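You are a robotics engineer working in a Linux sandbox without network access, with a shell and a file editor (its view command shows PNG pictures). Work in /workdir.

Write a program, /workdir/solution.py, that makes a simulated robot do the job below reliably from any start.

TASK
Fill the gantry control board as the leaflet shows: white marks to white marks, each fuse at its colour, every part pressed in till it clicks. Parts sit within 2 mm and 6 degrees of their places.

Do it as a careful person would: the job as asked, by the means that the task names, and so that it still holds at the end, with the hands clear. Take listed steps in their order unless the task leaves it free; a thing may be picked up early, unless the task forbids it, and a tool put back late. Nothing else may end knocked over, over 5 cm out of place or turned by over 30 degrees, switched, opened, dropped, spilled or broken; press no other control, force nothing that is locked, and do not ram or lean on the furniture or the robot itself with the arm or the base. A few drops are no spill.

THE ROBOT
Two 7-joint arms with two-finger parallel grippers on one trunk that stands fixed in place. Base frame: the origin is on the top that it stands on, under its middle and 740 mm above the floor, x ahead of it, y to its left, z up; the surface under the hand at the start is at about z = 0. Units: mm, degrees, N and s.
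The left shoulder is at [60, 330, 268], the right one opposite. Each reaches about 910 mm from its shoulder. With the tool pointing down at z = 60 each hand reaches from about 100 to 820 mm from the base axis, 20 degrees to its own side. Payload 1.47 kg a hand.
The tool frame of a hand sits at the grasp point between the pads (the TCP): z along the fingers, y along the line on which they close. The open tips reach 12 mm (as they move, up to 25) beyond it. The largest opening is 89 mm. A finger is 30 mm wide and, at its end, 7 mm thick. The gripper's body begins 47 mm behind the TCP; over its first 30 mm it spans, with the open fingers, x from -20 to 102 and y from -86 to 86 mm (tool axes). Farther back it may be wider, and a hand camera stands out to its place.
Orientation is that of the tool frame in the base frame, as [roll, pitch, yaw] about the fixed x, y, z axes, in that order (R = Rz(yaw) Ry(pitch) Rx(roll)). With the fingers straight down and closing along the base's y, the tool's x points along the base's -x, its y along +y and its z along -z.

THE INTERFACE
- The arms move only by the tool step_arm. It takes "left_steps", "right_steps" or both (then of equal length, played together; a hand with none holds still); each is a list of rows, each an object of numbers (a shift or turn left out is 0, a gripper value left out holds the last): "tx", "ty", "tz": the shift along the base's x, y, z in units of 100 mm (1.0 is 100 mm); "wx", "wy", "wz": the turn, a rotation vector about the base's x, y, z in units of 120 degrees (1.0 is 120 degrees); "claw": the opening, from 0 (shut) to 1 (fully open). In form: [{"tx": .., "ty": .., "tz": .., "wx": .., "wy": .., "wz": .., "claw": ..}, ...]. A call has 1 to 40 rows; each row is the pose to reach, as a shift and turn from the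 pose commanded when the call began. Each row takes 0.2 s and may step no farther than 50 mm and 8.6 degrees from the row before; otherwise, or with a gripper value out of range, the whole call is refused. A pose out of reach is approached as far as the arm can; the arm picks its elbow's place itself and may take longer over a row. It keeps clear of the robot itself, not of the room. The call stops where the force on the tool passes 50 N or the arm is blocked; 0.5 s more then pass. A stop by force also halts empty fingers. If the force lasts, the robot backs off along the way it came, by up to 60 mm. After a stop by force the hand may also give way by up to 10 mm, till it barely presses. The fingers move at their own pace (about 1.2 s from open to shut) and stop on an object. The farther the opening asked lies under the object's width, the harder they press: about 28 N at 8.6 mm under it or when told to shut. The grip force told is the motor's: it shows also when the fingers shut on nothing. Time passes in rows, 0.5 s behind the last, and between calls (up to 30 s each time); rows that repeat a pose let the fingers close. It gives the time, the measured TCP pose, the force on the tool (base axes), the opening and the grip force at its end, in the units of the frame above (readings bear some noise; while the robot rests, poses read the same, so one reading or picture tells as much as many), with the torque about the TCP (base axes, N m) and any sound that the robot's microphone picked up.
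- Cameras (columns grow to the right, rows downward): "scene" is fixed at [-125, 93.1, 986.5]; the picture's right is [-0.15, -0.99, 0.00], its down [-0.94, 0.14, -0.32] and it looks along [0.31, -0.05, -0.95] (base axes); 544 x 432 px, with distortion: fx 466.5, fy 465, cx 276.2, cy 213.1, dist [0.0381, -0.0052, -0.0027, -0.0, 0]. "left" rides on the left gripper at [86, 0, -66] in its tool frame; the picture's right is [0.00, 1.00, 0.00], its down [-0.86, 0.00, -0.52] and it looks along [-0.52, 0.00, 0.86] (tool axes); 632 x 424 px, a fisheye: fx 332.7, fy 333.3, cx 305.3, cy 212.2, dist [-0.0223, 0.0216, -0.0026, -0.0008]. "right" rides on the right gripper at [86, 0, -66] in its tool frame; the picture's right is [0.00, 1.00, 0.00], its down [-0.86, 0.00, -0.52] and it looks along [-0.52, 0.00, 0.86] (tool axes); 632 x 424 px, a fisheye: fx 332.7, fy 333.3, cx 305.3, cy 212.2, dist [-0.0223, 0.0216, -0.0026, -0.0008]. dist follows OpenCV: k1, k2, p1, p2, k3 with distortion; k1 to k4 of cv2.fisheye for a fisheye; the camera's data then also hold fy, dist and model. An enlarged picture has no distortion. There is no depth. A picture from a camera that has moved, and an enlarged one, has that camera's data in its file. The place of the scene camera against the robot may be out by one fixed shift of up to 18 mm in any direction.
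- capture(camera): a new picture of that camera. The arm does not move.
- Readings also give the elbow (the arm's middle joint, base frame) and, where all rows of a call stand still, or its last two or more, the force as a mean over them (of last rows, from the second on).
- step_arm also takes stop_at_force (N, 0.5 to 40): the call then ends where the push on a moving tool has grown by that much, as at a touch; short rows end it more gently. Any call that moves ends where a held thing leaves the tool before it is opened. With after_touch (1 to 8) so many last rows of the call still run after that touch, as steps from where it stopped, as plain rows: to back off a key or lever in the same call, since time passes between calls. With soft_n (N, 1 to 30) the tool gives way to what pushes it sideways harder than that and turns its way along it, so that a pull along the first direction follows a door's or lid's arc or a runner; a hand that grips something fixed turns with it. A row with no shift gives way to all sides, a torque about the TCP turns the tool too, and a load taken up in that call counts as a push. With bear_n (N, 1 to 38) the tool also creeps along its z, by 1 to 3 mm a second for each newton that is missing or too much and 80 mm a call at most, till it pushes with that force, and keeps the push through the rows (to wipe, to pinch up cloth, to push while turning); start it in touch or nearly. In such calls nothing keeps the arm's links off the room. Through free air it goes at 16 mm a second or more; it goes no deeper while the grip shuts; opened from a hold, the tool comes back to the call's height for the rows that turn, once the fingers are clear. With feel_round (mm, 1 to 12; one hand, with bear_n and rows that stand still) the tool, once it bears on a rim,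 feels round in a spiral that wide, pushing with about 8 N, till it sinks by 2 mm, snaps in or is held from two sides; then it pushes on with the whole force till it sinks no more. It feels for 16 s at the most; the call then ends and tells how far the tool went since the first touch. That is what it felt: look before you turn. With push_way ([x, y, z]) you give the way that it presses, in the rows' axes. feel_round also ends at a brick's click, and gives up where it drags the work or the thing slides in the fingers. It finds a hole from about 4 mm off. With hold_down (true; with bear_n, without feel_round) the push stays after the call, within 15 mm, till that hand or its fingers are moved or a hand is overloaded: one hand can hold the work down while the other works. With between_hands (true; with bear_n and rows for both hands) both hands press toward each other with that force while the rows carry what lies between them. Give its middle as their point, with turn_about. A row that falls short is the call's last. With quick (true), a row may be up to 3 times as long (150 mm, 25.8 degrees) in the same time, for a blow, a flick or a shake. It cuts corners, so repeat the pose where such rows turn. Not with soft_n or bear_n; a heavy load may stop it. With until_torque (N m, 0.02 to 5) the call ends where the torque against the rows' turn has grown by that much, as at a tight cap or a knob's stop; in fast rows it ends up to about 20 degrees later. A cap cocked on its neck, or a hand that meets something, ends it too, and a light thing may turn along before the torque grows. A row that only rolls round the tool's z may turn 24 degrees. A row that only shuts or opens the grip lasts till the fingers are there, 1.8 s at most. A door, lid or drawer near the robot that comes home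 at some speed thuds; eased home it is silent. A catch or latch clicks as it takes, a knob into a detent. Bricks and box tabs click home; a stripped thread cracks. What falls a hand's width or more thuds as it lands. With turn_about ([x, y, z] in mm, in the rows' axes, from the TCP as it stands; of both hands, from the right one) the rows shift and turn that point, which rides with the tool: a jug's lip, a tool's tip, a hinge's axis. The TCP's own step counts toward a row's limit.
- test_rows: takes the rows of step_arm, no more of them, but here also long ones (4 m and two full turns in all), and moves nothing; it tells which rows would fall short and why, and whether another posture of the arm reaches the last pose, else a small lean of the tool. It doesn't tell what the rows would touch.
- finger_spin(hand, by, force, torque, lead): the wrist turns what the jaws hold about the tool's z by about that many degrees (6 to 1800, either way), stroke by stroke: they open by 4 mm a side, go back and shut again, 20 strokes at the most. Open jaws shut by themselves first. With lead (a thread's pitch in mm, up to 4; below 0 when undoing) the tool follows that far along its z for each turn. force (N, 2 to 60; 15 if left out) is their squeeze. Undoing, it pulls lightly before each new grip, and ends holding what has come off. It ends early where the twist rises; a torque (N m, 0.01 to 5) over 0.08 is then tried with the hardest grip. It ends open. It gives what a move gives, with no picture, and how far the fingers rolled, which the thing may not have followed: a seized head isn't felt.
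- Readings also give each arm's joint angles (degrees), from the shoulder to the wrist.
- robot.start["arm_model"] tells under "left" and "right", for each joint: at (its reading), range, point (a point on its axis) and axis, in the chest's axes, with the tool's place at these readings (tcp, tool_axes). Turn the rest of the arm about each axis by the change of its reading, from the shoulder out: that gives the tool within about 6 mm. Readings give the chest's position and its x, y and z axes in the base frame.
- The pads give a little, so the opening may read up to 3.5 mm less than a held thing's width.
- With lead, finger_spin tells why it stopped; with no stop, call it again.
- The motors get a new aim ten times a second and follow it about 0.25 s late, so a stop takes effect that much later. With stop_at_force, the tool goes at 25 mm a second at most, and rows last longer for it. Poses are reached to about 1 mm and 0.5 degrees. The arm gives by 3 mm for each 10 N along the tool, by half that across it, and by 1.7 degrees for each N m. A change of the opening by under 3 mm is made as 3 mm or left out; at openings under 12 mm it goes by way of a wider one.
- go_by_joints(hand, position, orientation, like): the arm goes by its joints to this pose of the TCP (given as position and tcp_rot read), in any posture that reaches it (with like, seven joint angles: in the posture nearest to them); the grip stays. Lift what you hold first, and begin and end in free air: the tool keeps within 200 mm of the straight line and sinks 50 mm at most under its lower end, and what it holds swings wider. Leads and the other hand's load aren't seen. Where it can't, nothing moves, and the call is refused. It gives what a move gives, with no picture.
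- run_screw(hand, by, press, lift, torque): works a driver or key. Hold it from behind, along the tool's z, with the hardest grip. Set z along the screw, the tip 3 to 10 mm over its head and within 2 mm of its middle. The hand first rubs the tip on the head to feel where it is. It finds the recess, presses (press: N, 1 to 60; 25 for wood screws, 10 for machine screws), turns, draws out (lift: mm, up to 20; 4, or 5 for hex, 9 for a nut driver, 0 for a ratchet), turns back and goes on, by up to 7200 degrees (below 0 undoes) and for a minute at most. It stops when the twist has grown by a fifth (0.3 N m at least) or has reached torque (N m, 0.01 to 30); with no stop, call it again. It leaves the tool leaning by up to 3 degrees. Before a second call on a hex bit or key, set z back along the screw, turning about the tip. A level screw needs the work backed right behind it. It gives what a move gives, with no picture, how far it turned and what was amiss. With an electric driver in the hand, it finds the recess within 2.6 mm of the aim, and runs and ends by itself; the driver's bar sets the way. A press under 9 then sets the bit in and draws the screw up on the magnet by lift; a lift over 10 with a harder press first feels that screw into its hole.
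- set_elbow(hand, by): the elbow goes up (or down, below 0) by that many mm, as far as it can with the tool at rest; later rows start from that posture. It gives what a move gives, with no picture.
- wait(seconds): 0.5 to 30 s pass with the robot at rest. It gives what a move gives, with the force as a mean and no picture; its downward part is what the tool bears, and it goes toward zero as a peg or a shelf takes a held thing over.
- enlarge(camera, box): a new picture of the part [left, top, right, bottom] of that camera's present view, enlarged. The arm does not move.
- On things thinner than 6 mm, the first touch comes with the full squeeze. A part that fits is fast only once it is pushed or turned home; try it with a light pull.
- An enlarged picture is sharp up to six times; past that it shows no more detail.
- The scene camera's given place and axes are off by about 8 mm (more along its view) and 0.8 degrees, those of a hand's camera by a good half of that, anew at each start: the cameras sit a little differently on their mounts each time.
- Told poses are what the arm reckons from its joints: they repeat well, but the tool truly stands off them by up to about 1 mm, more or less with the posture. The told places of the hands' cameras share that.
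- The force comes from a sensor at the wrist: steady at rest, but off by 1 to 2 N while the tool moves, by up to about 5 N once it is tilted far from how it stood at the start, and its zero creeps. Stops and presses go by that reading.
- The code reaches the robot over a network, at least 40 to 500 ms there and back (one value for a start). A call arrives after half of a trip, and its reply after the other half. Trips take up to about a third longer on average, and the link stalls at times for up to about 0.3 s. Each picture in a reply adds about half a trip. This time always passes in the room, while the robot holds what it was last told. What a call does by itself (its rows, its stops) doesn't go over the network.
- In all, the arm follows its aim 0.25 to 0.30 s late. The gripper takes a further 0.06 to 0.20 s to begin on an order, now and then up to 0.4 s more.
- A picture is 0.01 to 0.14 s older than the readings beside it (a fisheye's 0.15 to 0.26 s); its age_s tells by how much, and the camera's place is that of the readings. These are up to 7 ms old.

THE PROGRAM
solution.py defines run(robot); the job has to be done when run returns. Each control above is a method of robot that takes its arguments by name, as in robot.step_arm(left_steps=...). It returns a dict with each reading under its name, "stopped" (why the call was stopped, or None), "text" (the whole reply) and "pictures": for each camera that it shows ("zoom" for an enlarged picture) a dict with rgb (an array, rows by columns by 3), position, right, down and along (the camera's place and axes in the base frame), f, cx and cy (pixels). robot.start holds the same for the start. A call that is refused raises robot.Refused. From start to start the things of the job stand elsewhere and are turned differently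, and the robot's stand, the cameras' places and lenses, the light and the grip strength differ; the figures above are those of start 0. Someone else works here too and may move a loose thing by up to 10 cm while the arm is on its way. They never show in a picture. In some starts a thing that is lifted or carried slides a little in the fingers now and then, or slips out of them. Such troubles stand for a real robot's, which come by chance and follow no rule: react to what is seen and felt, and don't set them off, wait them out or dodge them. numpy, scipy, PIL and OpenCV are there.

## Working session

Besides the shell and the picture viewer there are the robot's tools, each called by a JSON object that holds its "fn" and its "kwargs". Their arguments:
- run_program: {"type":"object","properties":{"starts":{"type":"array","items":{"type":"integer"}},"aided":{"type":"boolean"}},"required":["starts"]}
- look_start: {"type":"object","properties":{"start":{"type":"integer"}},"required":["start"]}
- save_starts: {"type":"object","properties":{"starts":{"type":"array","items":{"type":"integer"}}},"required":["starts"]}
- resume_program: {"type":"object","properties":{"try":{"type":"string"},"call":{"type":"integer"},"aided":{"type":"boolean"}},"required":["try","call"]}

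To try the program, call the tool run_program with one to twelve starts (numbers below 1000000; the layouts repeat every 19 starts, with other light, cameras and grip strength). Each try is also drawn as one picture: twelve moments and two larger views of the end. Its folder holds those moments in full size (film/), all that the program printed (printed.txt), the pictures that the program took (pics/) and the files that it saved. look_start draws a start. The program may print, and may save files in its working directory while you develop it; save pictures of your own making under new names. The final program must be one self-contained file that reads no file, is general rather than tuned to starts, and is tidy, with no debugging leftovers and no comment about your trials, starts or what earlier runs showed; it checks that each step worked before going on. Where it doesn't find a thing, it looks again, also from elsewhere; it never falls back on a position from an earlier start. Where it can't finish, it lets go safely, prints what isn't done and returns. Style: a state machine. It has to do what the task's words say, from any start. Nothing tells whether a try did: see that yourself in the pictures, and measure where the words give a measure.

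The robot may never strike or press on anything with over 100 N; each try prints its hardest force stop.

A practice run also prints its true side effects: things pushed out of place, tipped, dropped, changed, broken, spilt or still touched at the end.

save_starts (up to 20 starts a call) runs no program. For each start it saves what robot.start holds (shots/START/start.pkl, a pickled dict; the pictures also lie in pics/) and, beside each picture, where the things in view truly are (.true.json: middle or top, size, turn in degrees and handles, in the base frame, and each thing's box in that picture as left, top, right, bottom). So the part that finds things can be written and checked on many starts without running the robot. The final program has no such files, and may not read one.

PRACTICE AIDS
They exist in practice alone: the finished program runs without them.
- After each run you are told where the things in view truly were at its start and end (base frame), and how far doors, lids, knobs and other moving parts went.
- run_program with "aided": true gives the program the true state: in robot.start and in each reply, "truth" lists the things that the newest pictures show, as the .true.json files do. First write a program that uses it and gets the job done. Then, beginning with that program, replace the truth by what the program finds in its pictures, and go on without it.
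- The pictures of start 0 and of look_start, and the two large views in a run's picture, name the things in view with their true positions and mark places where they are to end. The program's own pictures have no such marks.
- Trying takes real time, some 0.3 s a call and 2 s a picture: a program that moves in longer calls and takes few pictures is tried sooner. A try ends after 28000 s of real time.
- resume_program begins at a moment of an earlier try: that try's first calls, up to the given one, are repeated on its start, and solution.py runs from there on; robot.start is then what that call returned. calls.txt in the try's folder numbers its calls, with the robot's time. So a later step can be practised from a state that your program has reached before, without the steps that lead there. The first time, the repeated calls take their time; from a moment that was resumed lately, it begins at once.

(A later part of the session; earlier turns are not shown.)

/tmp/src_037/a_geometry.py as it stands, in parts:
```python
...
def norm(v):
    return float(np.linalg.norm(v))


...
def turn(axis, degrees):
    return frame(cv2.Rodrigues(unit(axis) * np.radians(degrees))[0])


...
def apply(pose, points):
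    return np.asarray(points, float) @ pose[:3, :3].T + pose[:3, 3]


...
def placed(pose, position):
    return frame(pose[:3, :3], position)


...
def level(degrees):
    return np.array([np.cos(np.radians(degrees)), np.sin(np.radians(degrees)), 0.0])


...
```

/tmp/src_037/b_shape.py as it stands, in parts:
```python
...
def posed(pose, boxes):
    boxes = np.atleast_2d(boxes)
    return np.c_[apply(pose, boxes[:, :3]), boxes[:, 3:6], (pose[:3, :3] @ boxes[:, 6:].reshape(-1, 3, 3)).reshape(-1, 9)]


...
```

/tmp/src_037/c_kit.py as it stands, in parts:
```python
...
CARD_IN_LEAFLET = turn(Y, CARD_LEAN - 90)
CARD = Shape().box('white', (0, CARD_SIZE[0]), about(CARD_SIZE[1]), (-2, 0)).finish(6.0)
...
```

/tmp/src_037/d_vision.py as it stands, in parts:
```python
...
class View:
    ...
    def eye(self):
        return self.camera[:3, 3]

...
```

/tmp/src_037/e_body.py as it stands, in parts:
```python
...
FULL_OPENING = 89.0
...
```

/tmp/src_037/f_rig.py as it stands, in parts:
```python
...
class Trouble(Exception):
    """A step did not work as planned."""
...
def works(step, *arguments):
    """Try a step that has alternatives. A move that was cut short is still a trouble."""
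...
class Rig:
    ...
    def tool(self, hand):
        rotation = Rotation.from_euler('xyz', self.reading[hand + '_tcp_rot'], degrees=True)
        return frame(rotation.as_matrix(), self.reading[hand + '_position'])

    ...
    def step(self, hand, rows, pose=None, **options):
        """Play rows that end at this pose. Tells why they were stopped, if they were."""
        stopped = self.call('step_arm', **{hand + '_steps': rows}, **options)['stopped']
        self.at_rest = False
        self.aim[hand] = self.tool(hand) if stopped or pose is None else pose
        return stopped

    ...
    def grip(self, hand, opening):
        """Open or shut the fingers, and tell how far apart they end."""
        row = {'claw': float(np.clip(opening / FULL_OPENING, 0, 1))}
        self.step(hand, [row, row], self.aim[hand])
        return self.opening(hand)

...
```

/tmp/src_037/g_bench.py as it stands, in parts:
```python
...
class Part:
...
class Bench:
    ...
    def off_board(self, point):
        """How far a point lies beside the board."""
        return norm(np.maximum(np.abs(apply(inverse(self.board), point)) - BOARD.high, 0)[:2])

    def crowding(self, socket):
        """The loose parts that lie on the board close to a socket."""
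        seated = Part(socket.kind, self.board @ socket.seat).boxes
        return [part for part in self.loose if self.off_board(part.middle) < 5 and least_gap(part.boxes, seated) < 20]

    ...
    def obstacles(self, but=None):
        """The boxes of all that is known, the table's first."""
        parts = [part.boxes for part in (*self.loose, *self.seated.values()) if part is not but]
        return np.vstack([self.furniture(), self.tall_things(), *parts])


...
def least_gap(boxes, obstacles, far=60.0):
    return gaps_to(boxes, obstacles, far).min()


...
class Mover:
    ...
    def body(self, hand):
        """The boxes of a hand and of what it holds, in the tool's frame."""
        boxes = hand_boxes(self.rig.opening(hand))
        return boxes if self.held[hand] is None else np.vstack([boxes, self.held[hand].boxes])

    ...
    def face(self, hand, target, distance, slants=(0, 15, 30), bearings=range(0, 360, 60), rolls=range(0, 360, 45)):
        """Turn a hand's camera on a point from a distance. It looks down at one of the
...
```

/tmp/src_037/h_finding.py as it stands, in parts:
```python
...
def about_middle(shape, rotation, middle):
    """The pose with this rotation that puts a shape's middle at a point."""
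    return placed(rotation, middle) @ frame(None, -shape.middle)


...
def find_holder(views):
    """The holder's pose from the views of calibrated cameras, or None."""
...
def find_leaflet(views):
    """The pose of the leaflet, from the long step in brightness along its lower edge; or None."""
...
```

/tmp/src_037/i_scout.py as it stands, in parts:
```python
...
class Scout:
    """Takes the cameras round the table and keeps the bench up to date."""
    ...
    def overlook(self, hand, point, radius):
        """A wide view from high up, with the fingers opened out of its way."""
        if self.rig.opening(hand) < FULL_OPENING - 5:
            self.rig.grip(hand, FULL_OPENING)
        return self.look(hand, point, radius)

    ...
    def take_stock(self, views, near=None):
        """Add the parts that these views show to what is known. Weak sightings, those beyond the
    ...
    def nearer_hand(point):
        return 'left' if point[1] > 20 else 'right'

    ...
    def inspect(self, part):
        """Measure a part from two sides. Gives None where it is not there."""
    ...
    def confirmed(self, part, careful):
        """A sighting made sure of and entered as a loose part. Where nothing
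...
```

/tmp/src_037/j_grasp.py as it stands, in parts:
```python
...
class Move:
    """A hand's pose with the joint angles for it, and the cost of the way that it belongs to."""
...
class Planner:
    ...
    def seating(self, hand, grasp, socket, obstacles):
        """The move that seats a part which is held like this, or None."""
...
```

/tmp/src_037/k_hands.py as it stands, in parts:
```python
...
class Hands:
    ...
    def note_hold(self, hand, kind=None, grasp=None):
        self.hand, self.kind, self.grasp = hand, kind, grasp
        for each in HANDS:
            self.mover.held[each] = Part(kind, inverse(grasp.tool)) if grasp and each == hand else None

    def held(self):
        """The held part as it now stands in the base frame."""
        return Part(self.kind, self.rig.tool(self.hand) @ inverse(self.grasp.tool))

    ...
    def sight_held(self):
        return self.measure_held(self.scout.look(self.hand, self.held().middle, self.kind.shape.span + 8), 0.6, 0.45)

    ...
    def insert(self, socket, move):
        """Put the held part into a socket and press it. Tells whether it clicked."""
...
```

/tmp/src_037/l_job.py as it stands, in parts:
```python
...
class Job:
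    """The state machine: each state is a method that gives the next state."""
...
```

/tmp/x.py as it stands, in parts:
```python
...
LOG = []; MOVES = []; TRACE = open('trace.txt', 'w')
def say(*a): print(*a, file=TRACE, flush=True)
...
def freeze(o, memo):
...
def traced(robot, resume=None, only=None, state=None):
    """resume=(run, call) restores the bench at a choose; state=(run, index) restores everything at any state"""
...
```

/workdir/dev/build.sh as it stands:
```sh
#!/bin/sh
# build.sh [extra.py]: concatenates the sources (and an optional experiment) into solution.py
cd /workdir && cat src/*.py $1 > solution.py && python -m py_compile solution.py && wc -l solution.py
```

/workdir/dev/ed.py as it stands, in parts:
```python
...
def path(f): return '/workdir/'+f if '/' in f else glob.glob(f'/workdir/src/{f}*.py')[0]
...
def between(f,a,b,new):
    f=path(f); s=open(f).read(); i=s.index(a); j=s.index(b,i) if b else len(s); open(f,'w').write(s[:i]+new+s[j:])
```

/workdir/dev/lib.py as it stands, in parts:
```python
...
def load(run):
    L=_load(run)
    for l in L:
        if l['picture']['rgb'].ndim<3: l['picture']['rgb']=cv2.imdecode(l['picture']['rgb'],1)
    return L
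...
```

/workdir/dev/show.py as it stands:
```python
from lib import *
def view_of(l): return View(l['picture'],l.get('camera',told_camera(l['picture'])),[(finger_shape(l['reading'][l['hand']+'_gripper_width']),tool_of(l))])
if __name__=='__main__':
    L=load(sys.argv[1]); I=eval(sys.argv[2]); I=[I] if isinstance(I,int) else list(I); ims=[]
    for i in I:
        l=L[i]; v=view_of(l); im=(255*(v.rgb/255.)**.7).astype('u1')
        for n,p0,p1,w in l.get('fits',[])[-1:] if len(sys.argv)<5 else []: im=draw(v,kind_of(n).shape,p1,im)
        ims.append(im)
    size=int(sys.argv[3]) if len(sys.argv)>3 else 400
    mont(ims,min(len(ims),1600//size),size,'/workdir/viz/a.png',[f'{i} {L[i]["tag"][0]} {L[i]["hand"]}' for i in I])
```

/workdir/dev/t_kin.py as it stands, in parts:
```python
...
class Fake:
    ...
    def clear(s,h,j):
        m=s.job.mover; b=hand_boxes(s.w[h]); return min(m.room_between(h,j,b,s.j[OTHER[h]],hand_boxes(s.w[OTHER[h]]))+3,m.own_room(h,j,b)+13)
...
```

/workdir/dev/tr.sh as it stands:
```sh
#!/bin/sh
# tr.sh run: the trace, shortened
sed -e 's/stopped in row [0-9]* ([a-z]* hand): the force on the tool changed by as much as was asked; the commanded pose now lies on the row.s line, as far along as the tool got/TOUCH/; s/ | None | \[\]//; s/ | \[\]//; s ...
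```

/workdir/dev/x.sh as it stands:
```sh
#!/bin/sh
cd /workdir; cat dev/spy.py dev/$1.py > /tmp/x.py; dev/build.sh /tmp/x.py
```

View /workdir/viz/a.png

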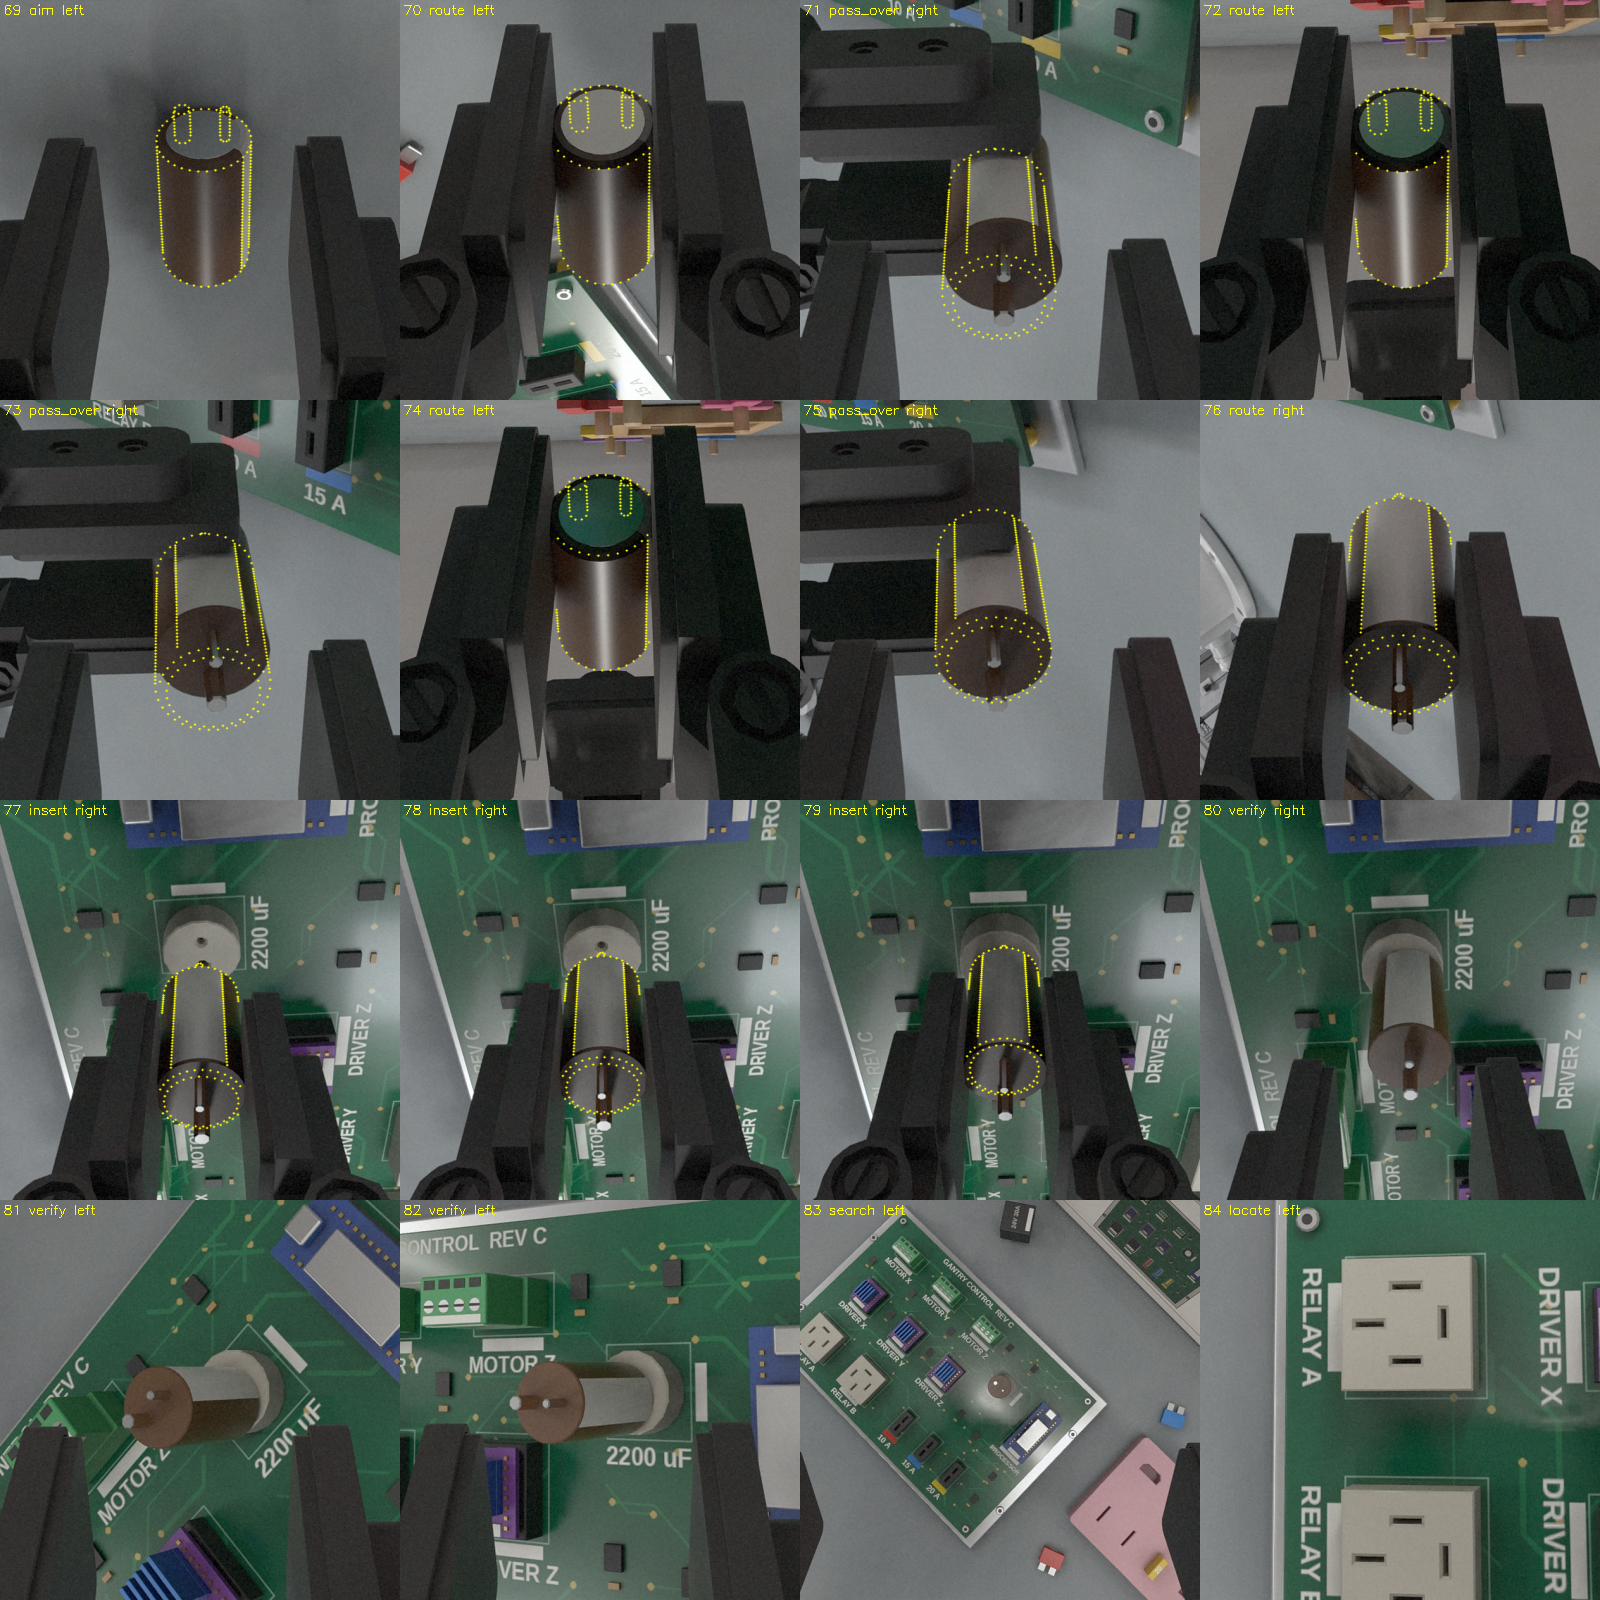

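View /workdir/viz/b.png

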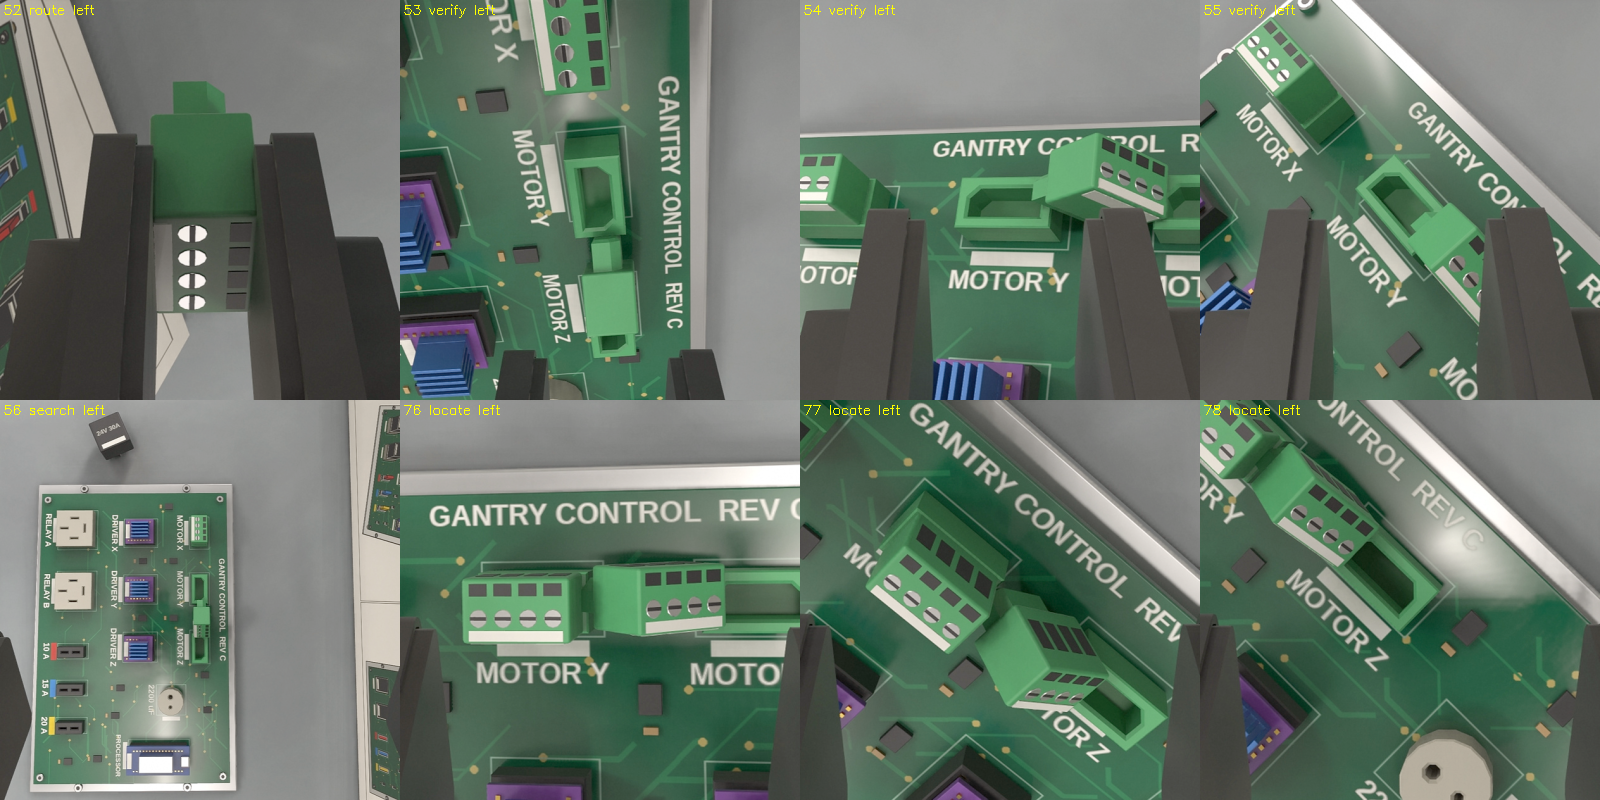

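```bash
cd /workdir/dev; python show.py 037_start74 '[67,68,69]' 520 nofit; for s in 75 62 68 69; do echo "=== $s"; ./tr.sh 037_start$s | grep -v "{} pos" | grep -n -B14 -A6 -m2 "TROUBLE\|\] search" | cut -c1-230; done
```

```text
=== 75
6- plan [153.45 425.43 9.6] ('left', 12.9, 'hold0 w50 +13 z[0. -0.4 -0.92] x[0. 0.92 -0.4] tip[0. -0.24 1.44] A50')
7-[S5 c76 t=137 real=302] aim PROCESSOR
8- followed#21 processor worth 0.67 sup 0.80 moved [-0.51 -0.1 0.08] turned [0.12 0.19 -0.06]
9-[S6 c78 t=138 real=304] pick PROCESSOR
10- #81 left {'saf': 4.0} pos [156.5, 433.7, 28.9] F [0.3, 0.2, -0.1] w 62.7 g 0.1
11-[S7 c84 t=146 real=309] route PROCESSOR
12- held#22 processor worth 0.53 sup 0.73 moved [0.14 -0.26 -0.06] turned [0.01 0.58 0.05]
13-[S8 c86 t=148 real=312] lay_down PROCESSOR
14- #90 left {'saf': 4.0} pos [234.2, -111.6, 29.2] F [0.4, 0.1, 0.4] w 50.1 g 26.7 | TOUCH
15-[S9 c93 t=161 real=324] locate PROCESSOR
16-[S10 c93 t=161 real=324] approach PROCESSOR
17- plan [229.45 -119.28 9.45] ('left', 0.4, 'hold1 w12 +13 z[-0. 0. -1.] x[-1. 0. 0.] tip[-1. 0. 6.1] A172')
18-[S11 c96 t=170 real=330] aim PROCESSOR
19- followed#23 processor worth 0.00 sup 0.00 moved [3.75 -11.68 0.] turned [0.02 0.03 167.88]
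20:[S12 c98 t=171 real=332] search PROCESSOR
21-[S13 c103 t=181 real=342] locate PROCESSOR
22- inspect [229.45 -119.28 9.45] None
23-[S14 c112 t=195 real=360] locate PROCESSOR
24-[S15 c112 t=195 real=360] survey PROCESSOR
25-[S16 c151 t=252 real=448] locate PROCESSOR
26- inspect [293.72 -181.95 9.35] (([293.22, -182.22, 9.63]), ([-0. , -0.01, 1.]), 0.51)
--
1567-[S856 c2631 t=3692 real=3429] approach MOTOR Z
1568- plan [170.15 80.21 11.96] ('left', 9.1, 'hold0 w13 +13 z[0. 0. -1.] x[0. -1. -0.] tip[0. 0. 5.01] A235')
1569-[S857 c2633 t=3696 real=3432] aim MOTOR Z
1570- followed#349 terminal block worth 0.76 sup 0.86 moved [-0.51 0.22 0.06] turned [-0.03 -0.04 0.3]
1571-[S858 c2635 t=3698 real=3434] pick MOTOR Z
1572- #2638 left {'saf': 4.0} pos [169.3, 80.5, 38.2] F [0.6, 0.6, 0.0] w 26.0 g 0.0
1573-[S859 c2641 t=3706 real=3438] route MOTOR Z
1574- held#350 terminal block worth 0.53 sup 0.85 moved [-0.04 0.04 -0.11] turned [-0.1 0.22 0.05]
1575-[S860 c2643 t=3707 real=3440] give_up MOTOR Z
1576-[S861 c2643 t=3707 real=3440] lay_down MOTOR Z
1577- #2645 left {'saf': 4.0} pos [169.8, 80.0, 38.0] F [0.6, 0.9, 0.0] w 13.2 g 28.1 | TOUCH
1578-[S862 c2648 t=3715 real=3444] give_up MOTOR Z
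1579-[S863 c2648 t=3715 real=3444] choose MOTOR Z
1580-[S864 c2648 t=3715 real=3444] locate 2200 uF
1581: TROUBLE the left camera cannot be turned on [489. 73. 9.]
1582-[S865 c2648 t=3715 real=3444] recover 2200 uF
1583-[S866 c2648 t=3715 real=3444] locate 2200 uF
1584- TROUBLE the left camera cannot be turned on [489. 73. 9.]
1585-[S867 c2648 t=3715 real=3444] recover 2200 uF
1586-[S868 c2648 t=3715 real=3444] locate 2200 uF
1587- TROUBLE the left camera cannot be turned on [489. 73. 9.]
=== 62
53-[S28 c180 t=279 real=483] aim DRIVER Y
54- followed#47 driver worth 0.78 sup 0.86 moved [-0.61 -3.42 0.28] turned [0.69 0.24 -179.97]
55-[S29 c182 t=280 real=485] approach DRIVER Y
56- plan [355.19 312.44 11.76] ('left', 1.2, 'hold1 w12.25 +13 z[0. 0. -1.] x[-1. 0. -0.] tip[1.5 0. 10.56] A88')
57-[S30 c185 t=287 real=489] aim DRIVER Y
58- followed#48 driver worth 0.42 sup 0.75 moved [0.39 3.68 -0.02] turned [0.61 -0.13 -179.93]
59-[S31 c187 t=288 real=491] approach DRIVER Y
60- plan [355.58 316.13 11.4] ('left', 1.2, 'hold1 w12.25 +13 z[0. 0. -1.] x[-1. 0. -0.] tip[1.5 0. 10.83] A88')
61-[S32 c190 t=295 real=495] aim DRIVER Y
62- followed#49 driver worth 0.81 sup 0.89 moved [-0.21 -3.53 0.26] turned [0.62 -0.2 -179.99]
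63-[S33 c192 t=296 real=497] approach DRIVER Y
64- plan [355.37 312.6 11.71] ('left', 1.2, 'hold1 w12.25 +13 z[0. 0. -1.] x[-1. 0. -0.] tip[1.5 0. 10.56] A88')
65-[S34 c195 t=303 real=502] aim DRIVER Y
66- followed#50 driver worth 0.38 sup 0.88 moved [-0.62 0.37 0.02] turned [-0.03 -0.13 -0.14]
67:[S35 c197 t=304 real=504] search DRIVER Y
68-[S36 c201 t=308 real=510] locate DRIVER Y
69-[S37 c201 t=308 real=510] survey DRIVER Y
70-[S38 c239 t=362 real=610] locate DRIVER Y
71- inspect [355.81 311.95 11.43] (([355.27, 312.36, 12.41]), ([0., -0., 1.]), 0.71)
72-[S39 c246 t=397 real=632] approach DRIVER Y
73- plan [355.27 312.36 11.43] ('left', 0.4, 'hold0 w13.8 +13 z[0. 0. -1.] x[0. -1. -0.] tip[1.5 0.01 6.81] A117')
--
250- goal [245.31 -3.86 52.71] from here [0.39 0.06 -11.09 -0.17 0. 0.12] hold1 w5.4 +11 z[0. 0. -1.] x[-1. -0. -0.] tip[0.05 -0.21 7.42] A101
251- #558 right {'bear_n': 28, 'push_way': [-0.0, -0.0, -1.0], 'feel_round': 3} pos [245.0, -3.4, 51.8] F [0.0, -0.4, 1.6] w 5.3 g 25.7 | stopped in row 3 (right hand): it sank and bears again, or is held from two sides; the comma
252-[S119 c558 t=868 real=1189] release 15 A
253-[S120 c561 t=870 real=1192] verify 15 A
254- height#120 0.5956030764759013
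255-[S121 c563 t=872 real=1194] choose 15 A
256-[S122 c563 t=872 real=1194] locate 10 A
257- inspect [334.05 -93.24 2.7] (([327.5 , -94.55, 4.9]), ([0.26, 0.97, -0.02]), 0.7)
258-[S123 c569 t=879 real=1205] approach 10 A
259- plan [327.5 -94.55 5.22] ('right', 12.5, 'hold2 w19.85 +9 z[-0.26 -0.97 0.] x[-0.97 0.26 0.] tip[-12.49 -0.24 3.] A55')
260-[S124 c572 t=890 real=1214] aim 10 A
261- followed#123 red fuse worth 0.69 sup 0.83 moved [-0.53 0.19 0.07] turned [0.3 1.57 0.03]
262-[S125 c574 t=892 real=1215] pick 10 A
263- #577 right {'saf': 4.0} pos [330.1, -106.7, 29.3] F [-0.1, 0.6, 0.8] w 28.8 g 0.1 | TOUCH
264: TROUBLE the right fingers shut to 13 mm and not on the red fuse
265-[S126 c580 t=899 real=1222] recover 10 A
266-[S127 c582 t=900 real=1224] locate 10 A
267- inspect [326.97 -94.37 5.29] (([324.15, -94.51, 5.95]), ([0.24, 0.97, 0.05]), 0.75)
268-[S128 c589 t=908 real=1234] approach 10 A
269- plan [324.15 -94.51 5.04] ('right', 12.6, 'hold2 w19.85 +9 z[-0.24 -0.97 0.] x[0.97 -0.24 0.] tip[-12.46 -0.44 3.] A55')
270-[S129 c592 t=918 real=1242] aim 10 A
=== 68
198-[S91 c395 t=586 real=792] lay_down 15 A
199- #399 right {'saf': 4.0} pos [190.7, -42.6, 27.9] F [0.7, 0.3, 0.4] w 19.6 g 24.8 | TOUCH
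200-[S92 c402 t=598 real=805] locate 15 A
201- inspect [189.63 -42.12 3.28] (([189.75, -42.37, 3.08]), ([0., 1., -0.]), 0.69)
202-[S93 c409 t=606 real=814] approach 15 A
203- plan [189.75 -42.37 2.75] ('left', 6.6, 'hold0 w19 +13 z[0. -1. 0.] x[0. 0. 1.] tip[0. -2.21 -11.] A18')
204-[S94 c413 t=618 real=826] aim 15 A
205- followed#84 blue fuse worth 0.82 sup 0.90 moved [-0.17 -0.46 -0.02] turned [-0.04 -0.31 0.05]
206-[S95 c415 t=619 real=828] pick 15 A
207- #418 left {'saf': 4.0} pos [189.4, -29.0, 25.0] F [0.6, -0.4, 1.0] w 32.5 g 0.0 | TOUCH
208-[S96 c422 t=628 real=835] route 15 A
209- held#85 blue fuse worth 0.64 sup 0.81 moved [-0.16 0.44 -0.11] turned [-0.09 0.46 0.39]
210- meeting hold0 w19 +13 z[0. -1. -0.01] x[0.01 -0.01 1.] tip[0.35 -1.83 -10.89] A17 -> hold1 w5.4 +11 z[0. 0. -1.] x[-1. 0. 0.] tip[0. 0. 7.53] A101 [('left', ([290.31, 46.62, 91.27]), ([0. , -0.7 , -0.71])), ('right', ([290., 
211-[S97 c424 t=629 real=839] pass_over 15 A
212: TROUBLE the left hand was stopped (left hand): the held thing left the tool; the commanded pose is now the measured one
213-[S98 c425 t=632 real=841] recover 15 A
214:[S99 c429 t=636 real=844] search 15 A
215-[S100 c434 t=644 real=851] locate 15 A
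216- inspect [277.03 -1.24 21.46] None
217-[S101 c440 t=652 real=864] locate 15 A
218-[S102 c440 t=652 real=864] survey 15 A
219-[S103 c479 t=702 real=936] locate 15 A
220- inspect [-26.99 123.64 9.87] (([-24.73, 122.8 , 2.82]), ([0., -0., 1.]), 0.71)
=== 69
88-[S42 c202 t=298 real=507] release DRIVER Z
89-[S43 c205 t=301 real=510] verify DRIVER Z
90- height#41 1.540998125433811
91-[S44 c207 t=302 real=512] choose DRIVER Z
92-[S45 c207 t=302 real=512] locate MOTOR X
93-[S46 c207 t=302 real=512] approach MOTOR X
94- plan [92.29 122.74 11.98] ('right', 0.8, 'hold0 w13 +13 z[0. 0. -1.] x[0. 1. 0.] tip[0. 0.01 5.04] A235')
95-[S47 c210 t=309 real=517] aim MOTOR X
96- followed#42 terminal block worth 0.65 sup 0.85 moved [-0.97 0.14 0.01] turned [-0.05 -0.06 -0.37]
97-[S48 c212 t=310 real=518] pick MOTOR X
98- #215 right {'saf': 4.0} pos [91.2, 122.7, 37.7] F [0.2, 0.0, 0.0] w 26.4 g 0.0
99-[S49 c218 t=317 real=523] route MOTOR X
100- held#43 terminal block worth 0.29 sup 0.85 moved [-0.22 -0.13 -0.27] turned [-0.08 0.3 0.04]
101-[S50 c220 t=318 real=525] insert MOTOR X
102: TROUBLE the right hand was stopped (right hand): the held thing left the tool; the commanded pose is now the measured one
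103-[S51 c221 t=320 real=527] recover MOTOR X
104:[S52 c225 t=324 real=530] search MOTOR X
105-[S53 c232 t=334 real=542] locate MOTOR X
106- inspect [78.07 232.19 11.96] (([78.78, 232.3 , 12.39]), ([0., 0., 1.]), 0.76)
107-[S54 c238 t=346 real=553] approach MOTOR X
108- plan [78.78 232.3 11.97] ('right', 12.1, 'hold0 w13 +13 z[0. -0.41 -0.91] x[0. 0.91 -0.41] tip[0. 11.28 3.83] A115')
109-[S55 c242 t=360 real=565] aim MOTOR X
110- followed#47 terminal block worth 0.68 sup 0.83 moved [0.02 -0.25 0.14] turned [0.06 -0.16 -0.28]
```

View /workdir/viz/a.png

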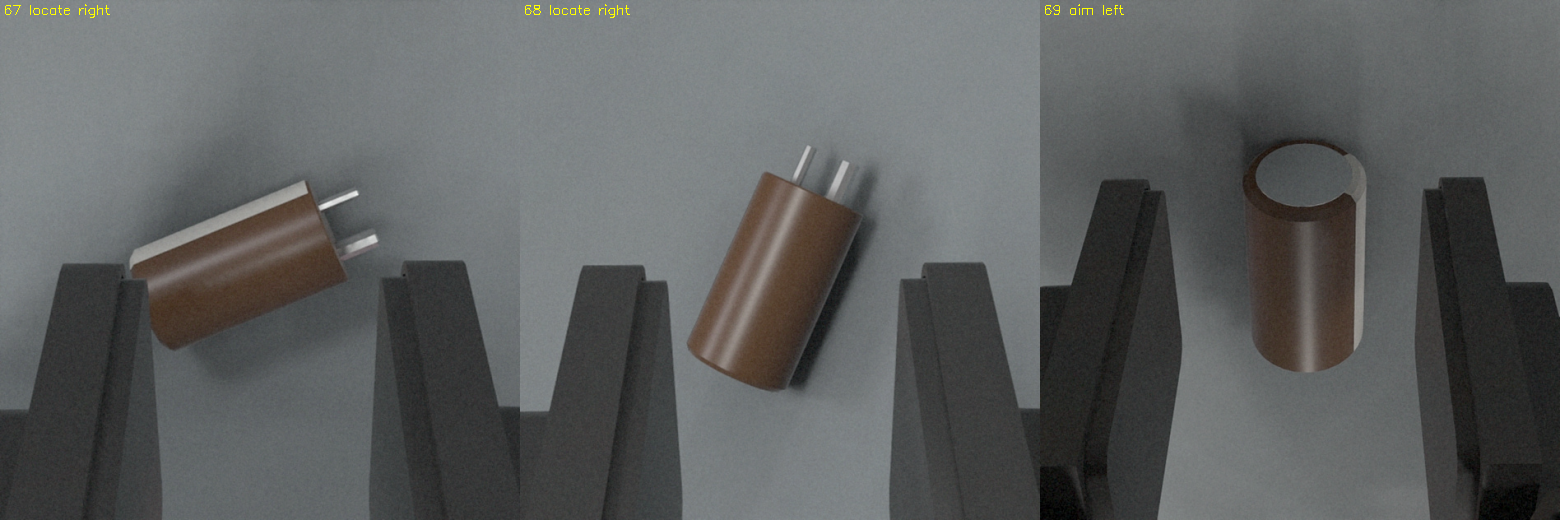

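```bash
cd /workdir; cat dev/ed.py; python - <<'E'
import sys; sys.path.insert(0,'/workdir/dev')
from ed import *
between('i','''        leaflet = find_leaflet(views)
        if leaflet is None and''','''        self.take_stock(views)
''','''            self.bench.leaflet = find_leaflet(views)
            if self.bench.leaflet is None:
                raise Trouble('the leaflet is not in sight')
            for view in views:
                view.blockers.append((CARD, self.bench.leaflet @ CARD_IN_LEAFLET))
        if self.bench.holder is None:
            self.bench.holder = find_holder(views)
''')
E
sed -n '/def survey/,/def chance/p' src/i_scout.py
cd dev; python - <<'E'
from lib import *
L=pickle.load(open('/workdir/runs/013_start2/log.pkl','rb')); t=L[-1]['truth']; print(type(t), len(t)); print(t[0] if isinstance(t,list) else t)
L=pickle.load(open('/workdir/runs/035_start41/log.pkl','rb')); t=L[-1]['truth']; print(type(t), t and t[:3])
E
```

```text
import glob
def path(f): return '/workdir/'+f if '/' in f else glob.glob(f'/workdir/src/{f}*.py')[0]
def sub(f,a,b,n=1):
    f=path(f); s=open(f).read(); assert a in s,(f,a); open(f,'w').write(s.replace(a,b) if n==0 else s.replace(a,b,n))
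def between(f,a,b,new):
    f=path(f); s=open(f).read(); i=s.index(a); j=s.index(b,i) if b else len(s); open(f,'w').write(s[:i]+new+s[j:])
    def survey(self):
        """Find the board, the leaflet, the holder and the loose parts."""
        tour, errors = self.tour(), dict(self.rig.correction)
        views = [view for _, view in tour]
        if self.bench.leaflet is None:
            self.bench.board = find_flat(views, COARSE_BOARD)
            if self.bench.board is None:
                raise Trouble('the board is not in sight')
            self.bench.board[2, 3] = 0.0
            self.calibrate_cameras()
            for hand, view in tour:
                view.camera = view.camera @ inverse(errors[hand]) @ self.rig.correction[hand]
            self.bench.leaflet = find_leaflet(views)
            if self.bench.leaflet is None:
                raise Trouble('the leaflet is not in sight')
            for view in views:
                view.blockers.append((CARD, self.bench.leaflet @ CARD_IN_LEAFLET))
        if self.bench.holder is None:
            self.bench.holder = find_holder(views)
        self.take_stock(views)

    def chance(self, part):
<class 'list'> 16
{'name': 'purple stepper driver', 'centre': [358.0, 300.0, 12.0], 'size': [20.0, 23.0, 23.0], 'yaw': -124.0, 'tilt': 0, 'foot_top_z': [0.0, 23.0]}
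<class 'NoneType'> None
```

```bash
cd /workdir; cat > dev/x_drop.py <<'E'
DROPS = []
def true_things(robot, kind):
    key = {'processor': 'processor', 'driver': 'stepper driver'}.get(kind.name, kind.name)
    return [t for t in (LOG[-1]['truth'] or []) if key in t['name']]
def drop(job, rng):
    rig, b, sc, H, mover = job.rig, job.bench, job.scout, job.hands, job.mover
    hand, kind, move = H.hand, H.kind, job.move
    over_board = rng.random() < 0.78
    for _ in range(30):
        spot = apply(b.board, (rng.uniform(-70, 75), rng.uniform(-110, 110), 0)) if over_board else np.r_[rng.uniform(130, 470), rng.uniform(-220, 330), 0]
        if not over_board and b.off_board(spot) < 10: continue
        pose = placed(turn(level(rng.uniform(0, 360)), rng.uniform(0, 25)) @ move.pose, spot + rng.uniform(95, 160) * Z)
        posture = mover.posture(hand, pose, mover.body(hand))
        if posture and posture[1] < 4 and least_gap(posed(pose, mover.body(hand)), b.obstacles()) > 14 and works(mover.go, hand, pose, posture[0]): break
    way = level(rng.uniform(0, 360)) * rng.uniform(0, 14)
    rows = [dict(tx=way[0] * i / 100, ty=way[1] * i / 100, claw=1.0) for i in range(1, 6)]
    last = H.held().middle + 2 * way
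    rig.step(hand, rows); H.note_hold(hand); rig.grip(hand, FULL_OPENING)
    known = [p.middle for p in (*b.loose, *b.seated.values()) if p.kind is kind]
    def find(): 
        ts = [t for t in true_things(rig.robot, kind) if all(norm((np.array(t['centre']) - k)[:2]) > 8 for k in known)]
        return min(ts, key=lambda t: norm((np.array(t['centre']) - last)[:2]), default=None)
    point = np.r_[last[:2], 20.]
    h = sc.nearer_hand(point); mover.face(h, point, 380); sc.overlook(h, point, 150); wide = len(LOG) - 1
    t = find()
    entry = dict(kind=kind.name, last=last, wide=wide, close=[], truth=t, bench=freeze(dict(vars(b)), {}), socket=job.socket.name)
    DROPS.append(entry); say('    DROP', kind.name, last, t)
    if t is None: return
    c = np.array(t['centre']); guess = c + rng.normal(0, 1, 3) * (4, 4, 3); entry['guess'] = guess
    b.loose.append(Part(kind, about_middle(kind.shape, np.eye(4), c), -1.0)); b.loose[-1].dropped = True
    h, first = sc.nearer_hand(c), rng.uniform(0, 360)
    for slants, bearings in (((0, 10), range(0, 360, 60)), *(((32, 42, 22), [first + k + a for a in (0, 25, -25)]) for k in (0, 120, 240))):
        if works(mover.face, h, guess, 215, slants, bearings):
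            sc.overlook(h, guess, 48); entry['close'].append(len(LOG) - 1); entry['truth'] = find() or entry['truth']
    pickle.dump(DROPS, open('drops.pkl', 'wb'))
def run(robot):
    rng = np.random.default_rng(int(abs(np.sum(robot.start['pictures']['scene']['rgb'].astype(int)))) % 100000)
    _insert, _locate, _freeze = Job.insert, Job.locate, freeze
    def insert(self):
        if rng.random() < 0.25 and not self.bench.crowding(self.socket): return _insert(self)
        drop(self, rng); return self.choose
    def locate(self):
        parts = [p for p in self.bench.loose if p.kind is self.socket.kind and p.worth >= 0.15]
        if not parts or self.spent.states > 16: return self.give_up
        self.part = max(parts, key=lambda p: p.worth); self.move = None
        self.part = self.scout.inspect(self.part) and self.scout.confirmed(self.part, False) if False else self.scout.confirmed(self.part, False)
        return self.approach if self.part else self.give_up
    def route(self):
        self.hands.sight_held()
        if self.hands.kind is not self.socket.kind: return self.lay_down
        self.move = self.planner.seating(self.hands.hand, self.hands.grasp, self.socket, self.bench.obstacles())
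        if self.move: return self.insert
        self.move = Move(0, self.hands.hand, self.rig.tool(self.hands.hand), None); drop(self, rng); return self.choose
    Job.insert, Job.locate, Job.route = insert, locate, route
    Job.search = Job.make_room = lambda self: self.give_up
    Job.review = lambda self: self.finish if not self.agenda else (self.rig.pops.clear(), self.choose)[1]
    Job.MOST.troubles = 4
    Scout.search_near = lambda self, point: None
    _vars = Part
    traced(robot)
E
sed -i 's/; b.loose\[-1\].dropped = True//; s/self.part = self.scout.inspect(self.part) and self.scout.confirmed(self.part, False) if False else /self.part = /' dev/x_drop.py; dev/x.sh x_drop
```

```text
2759 solution.py
```

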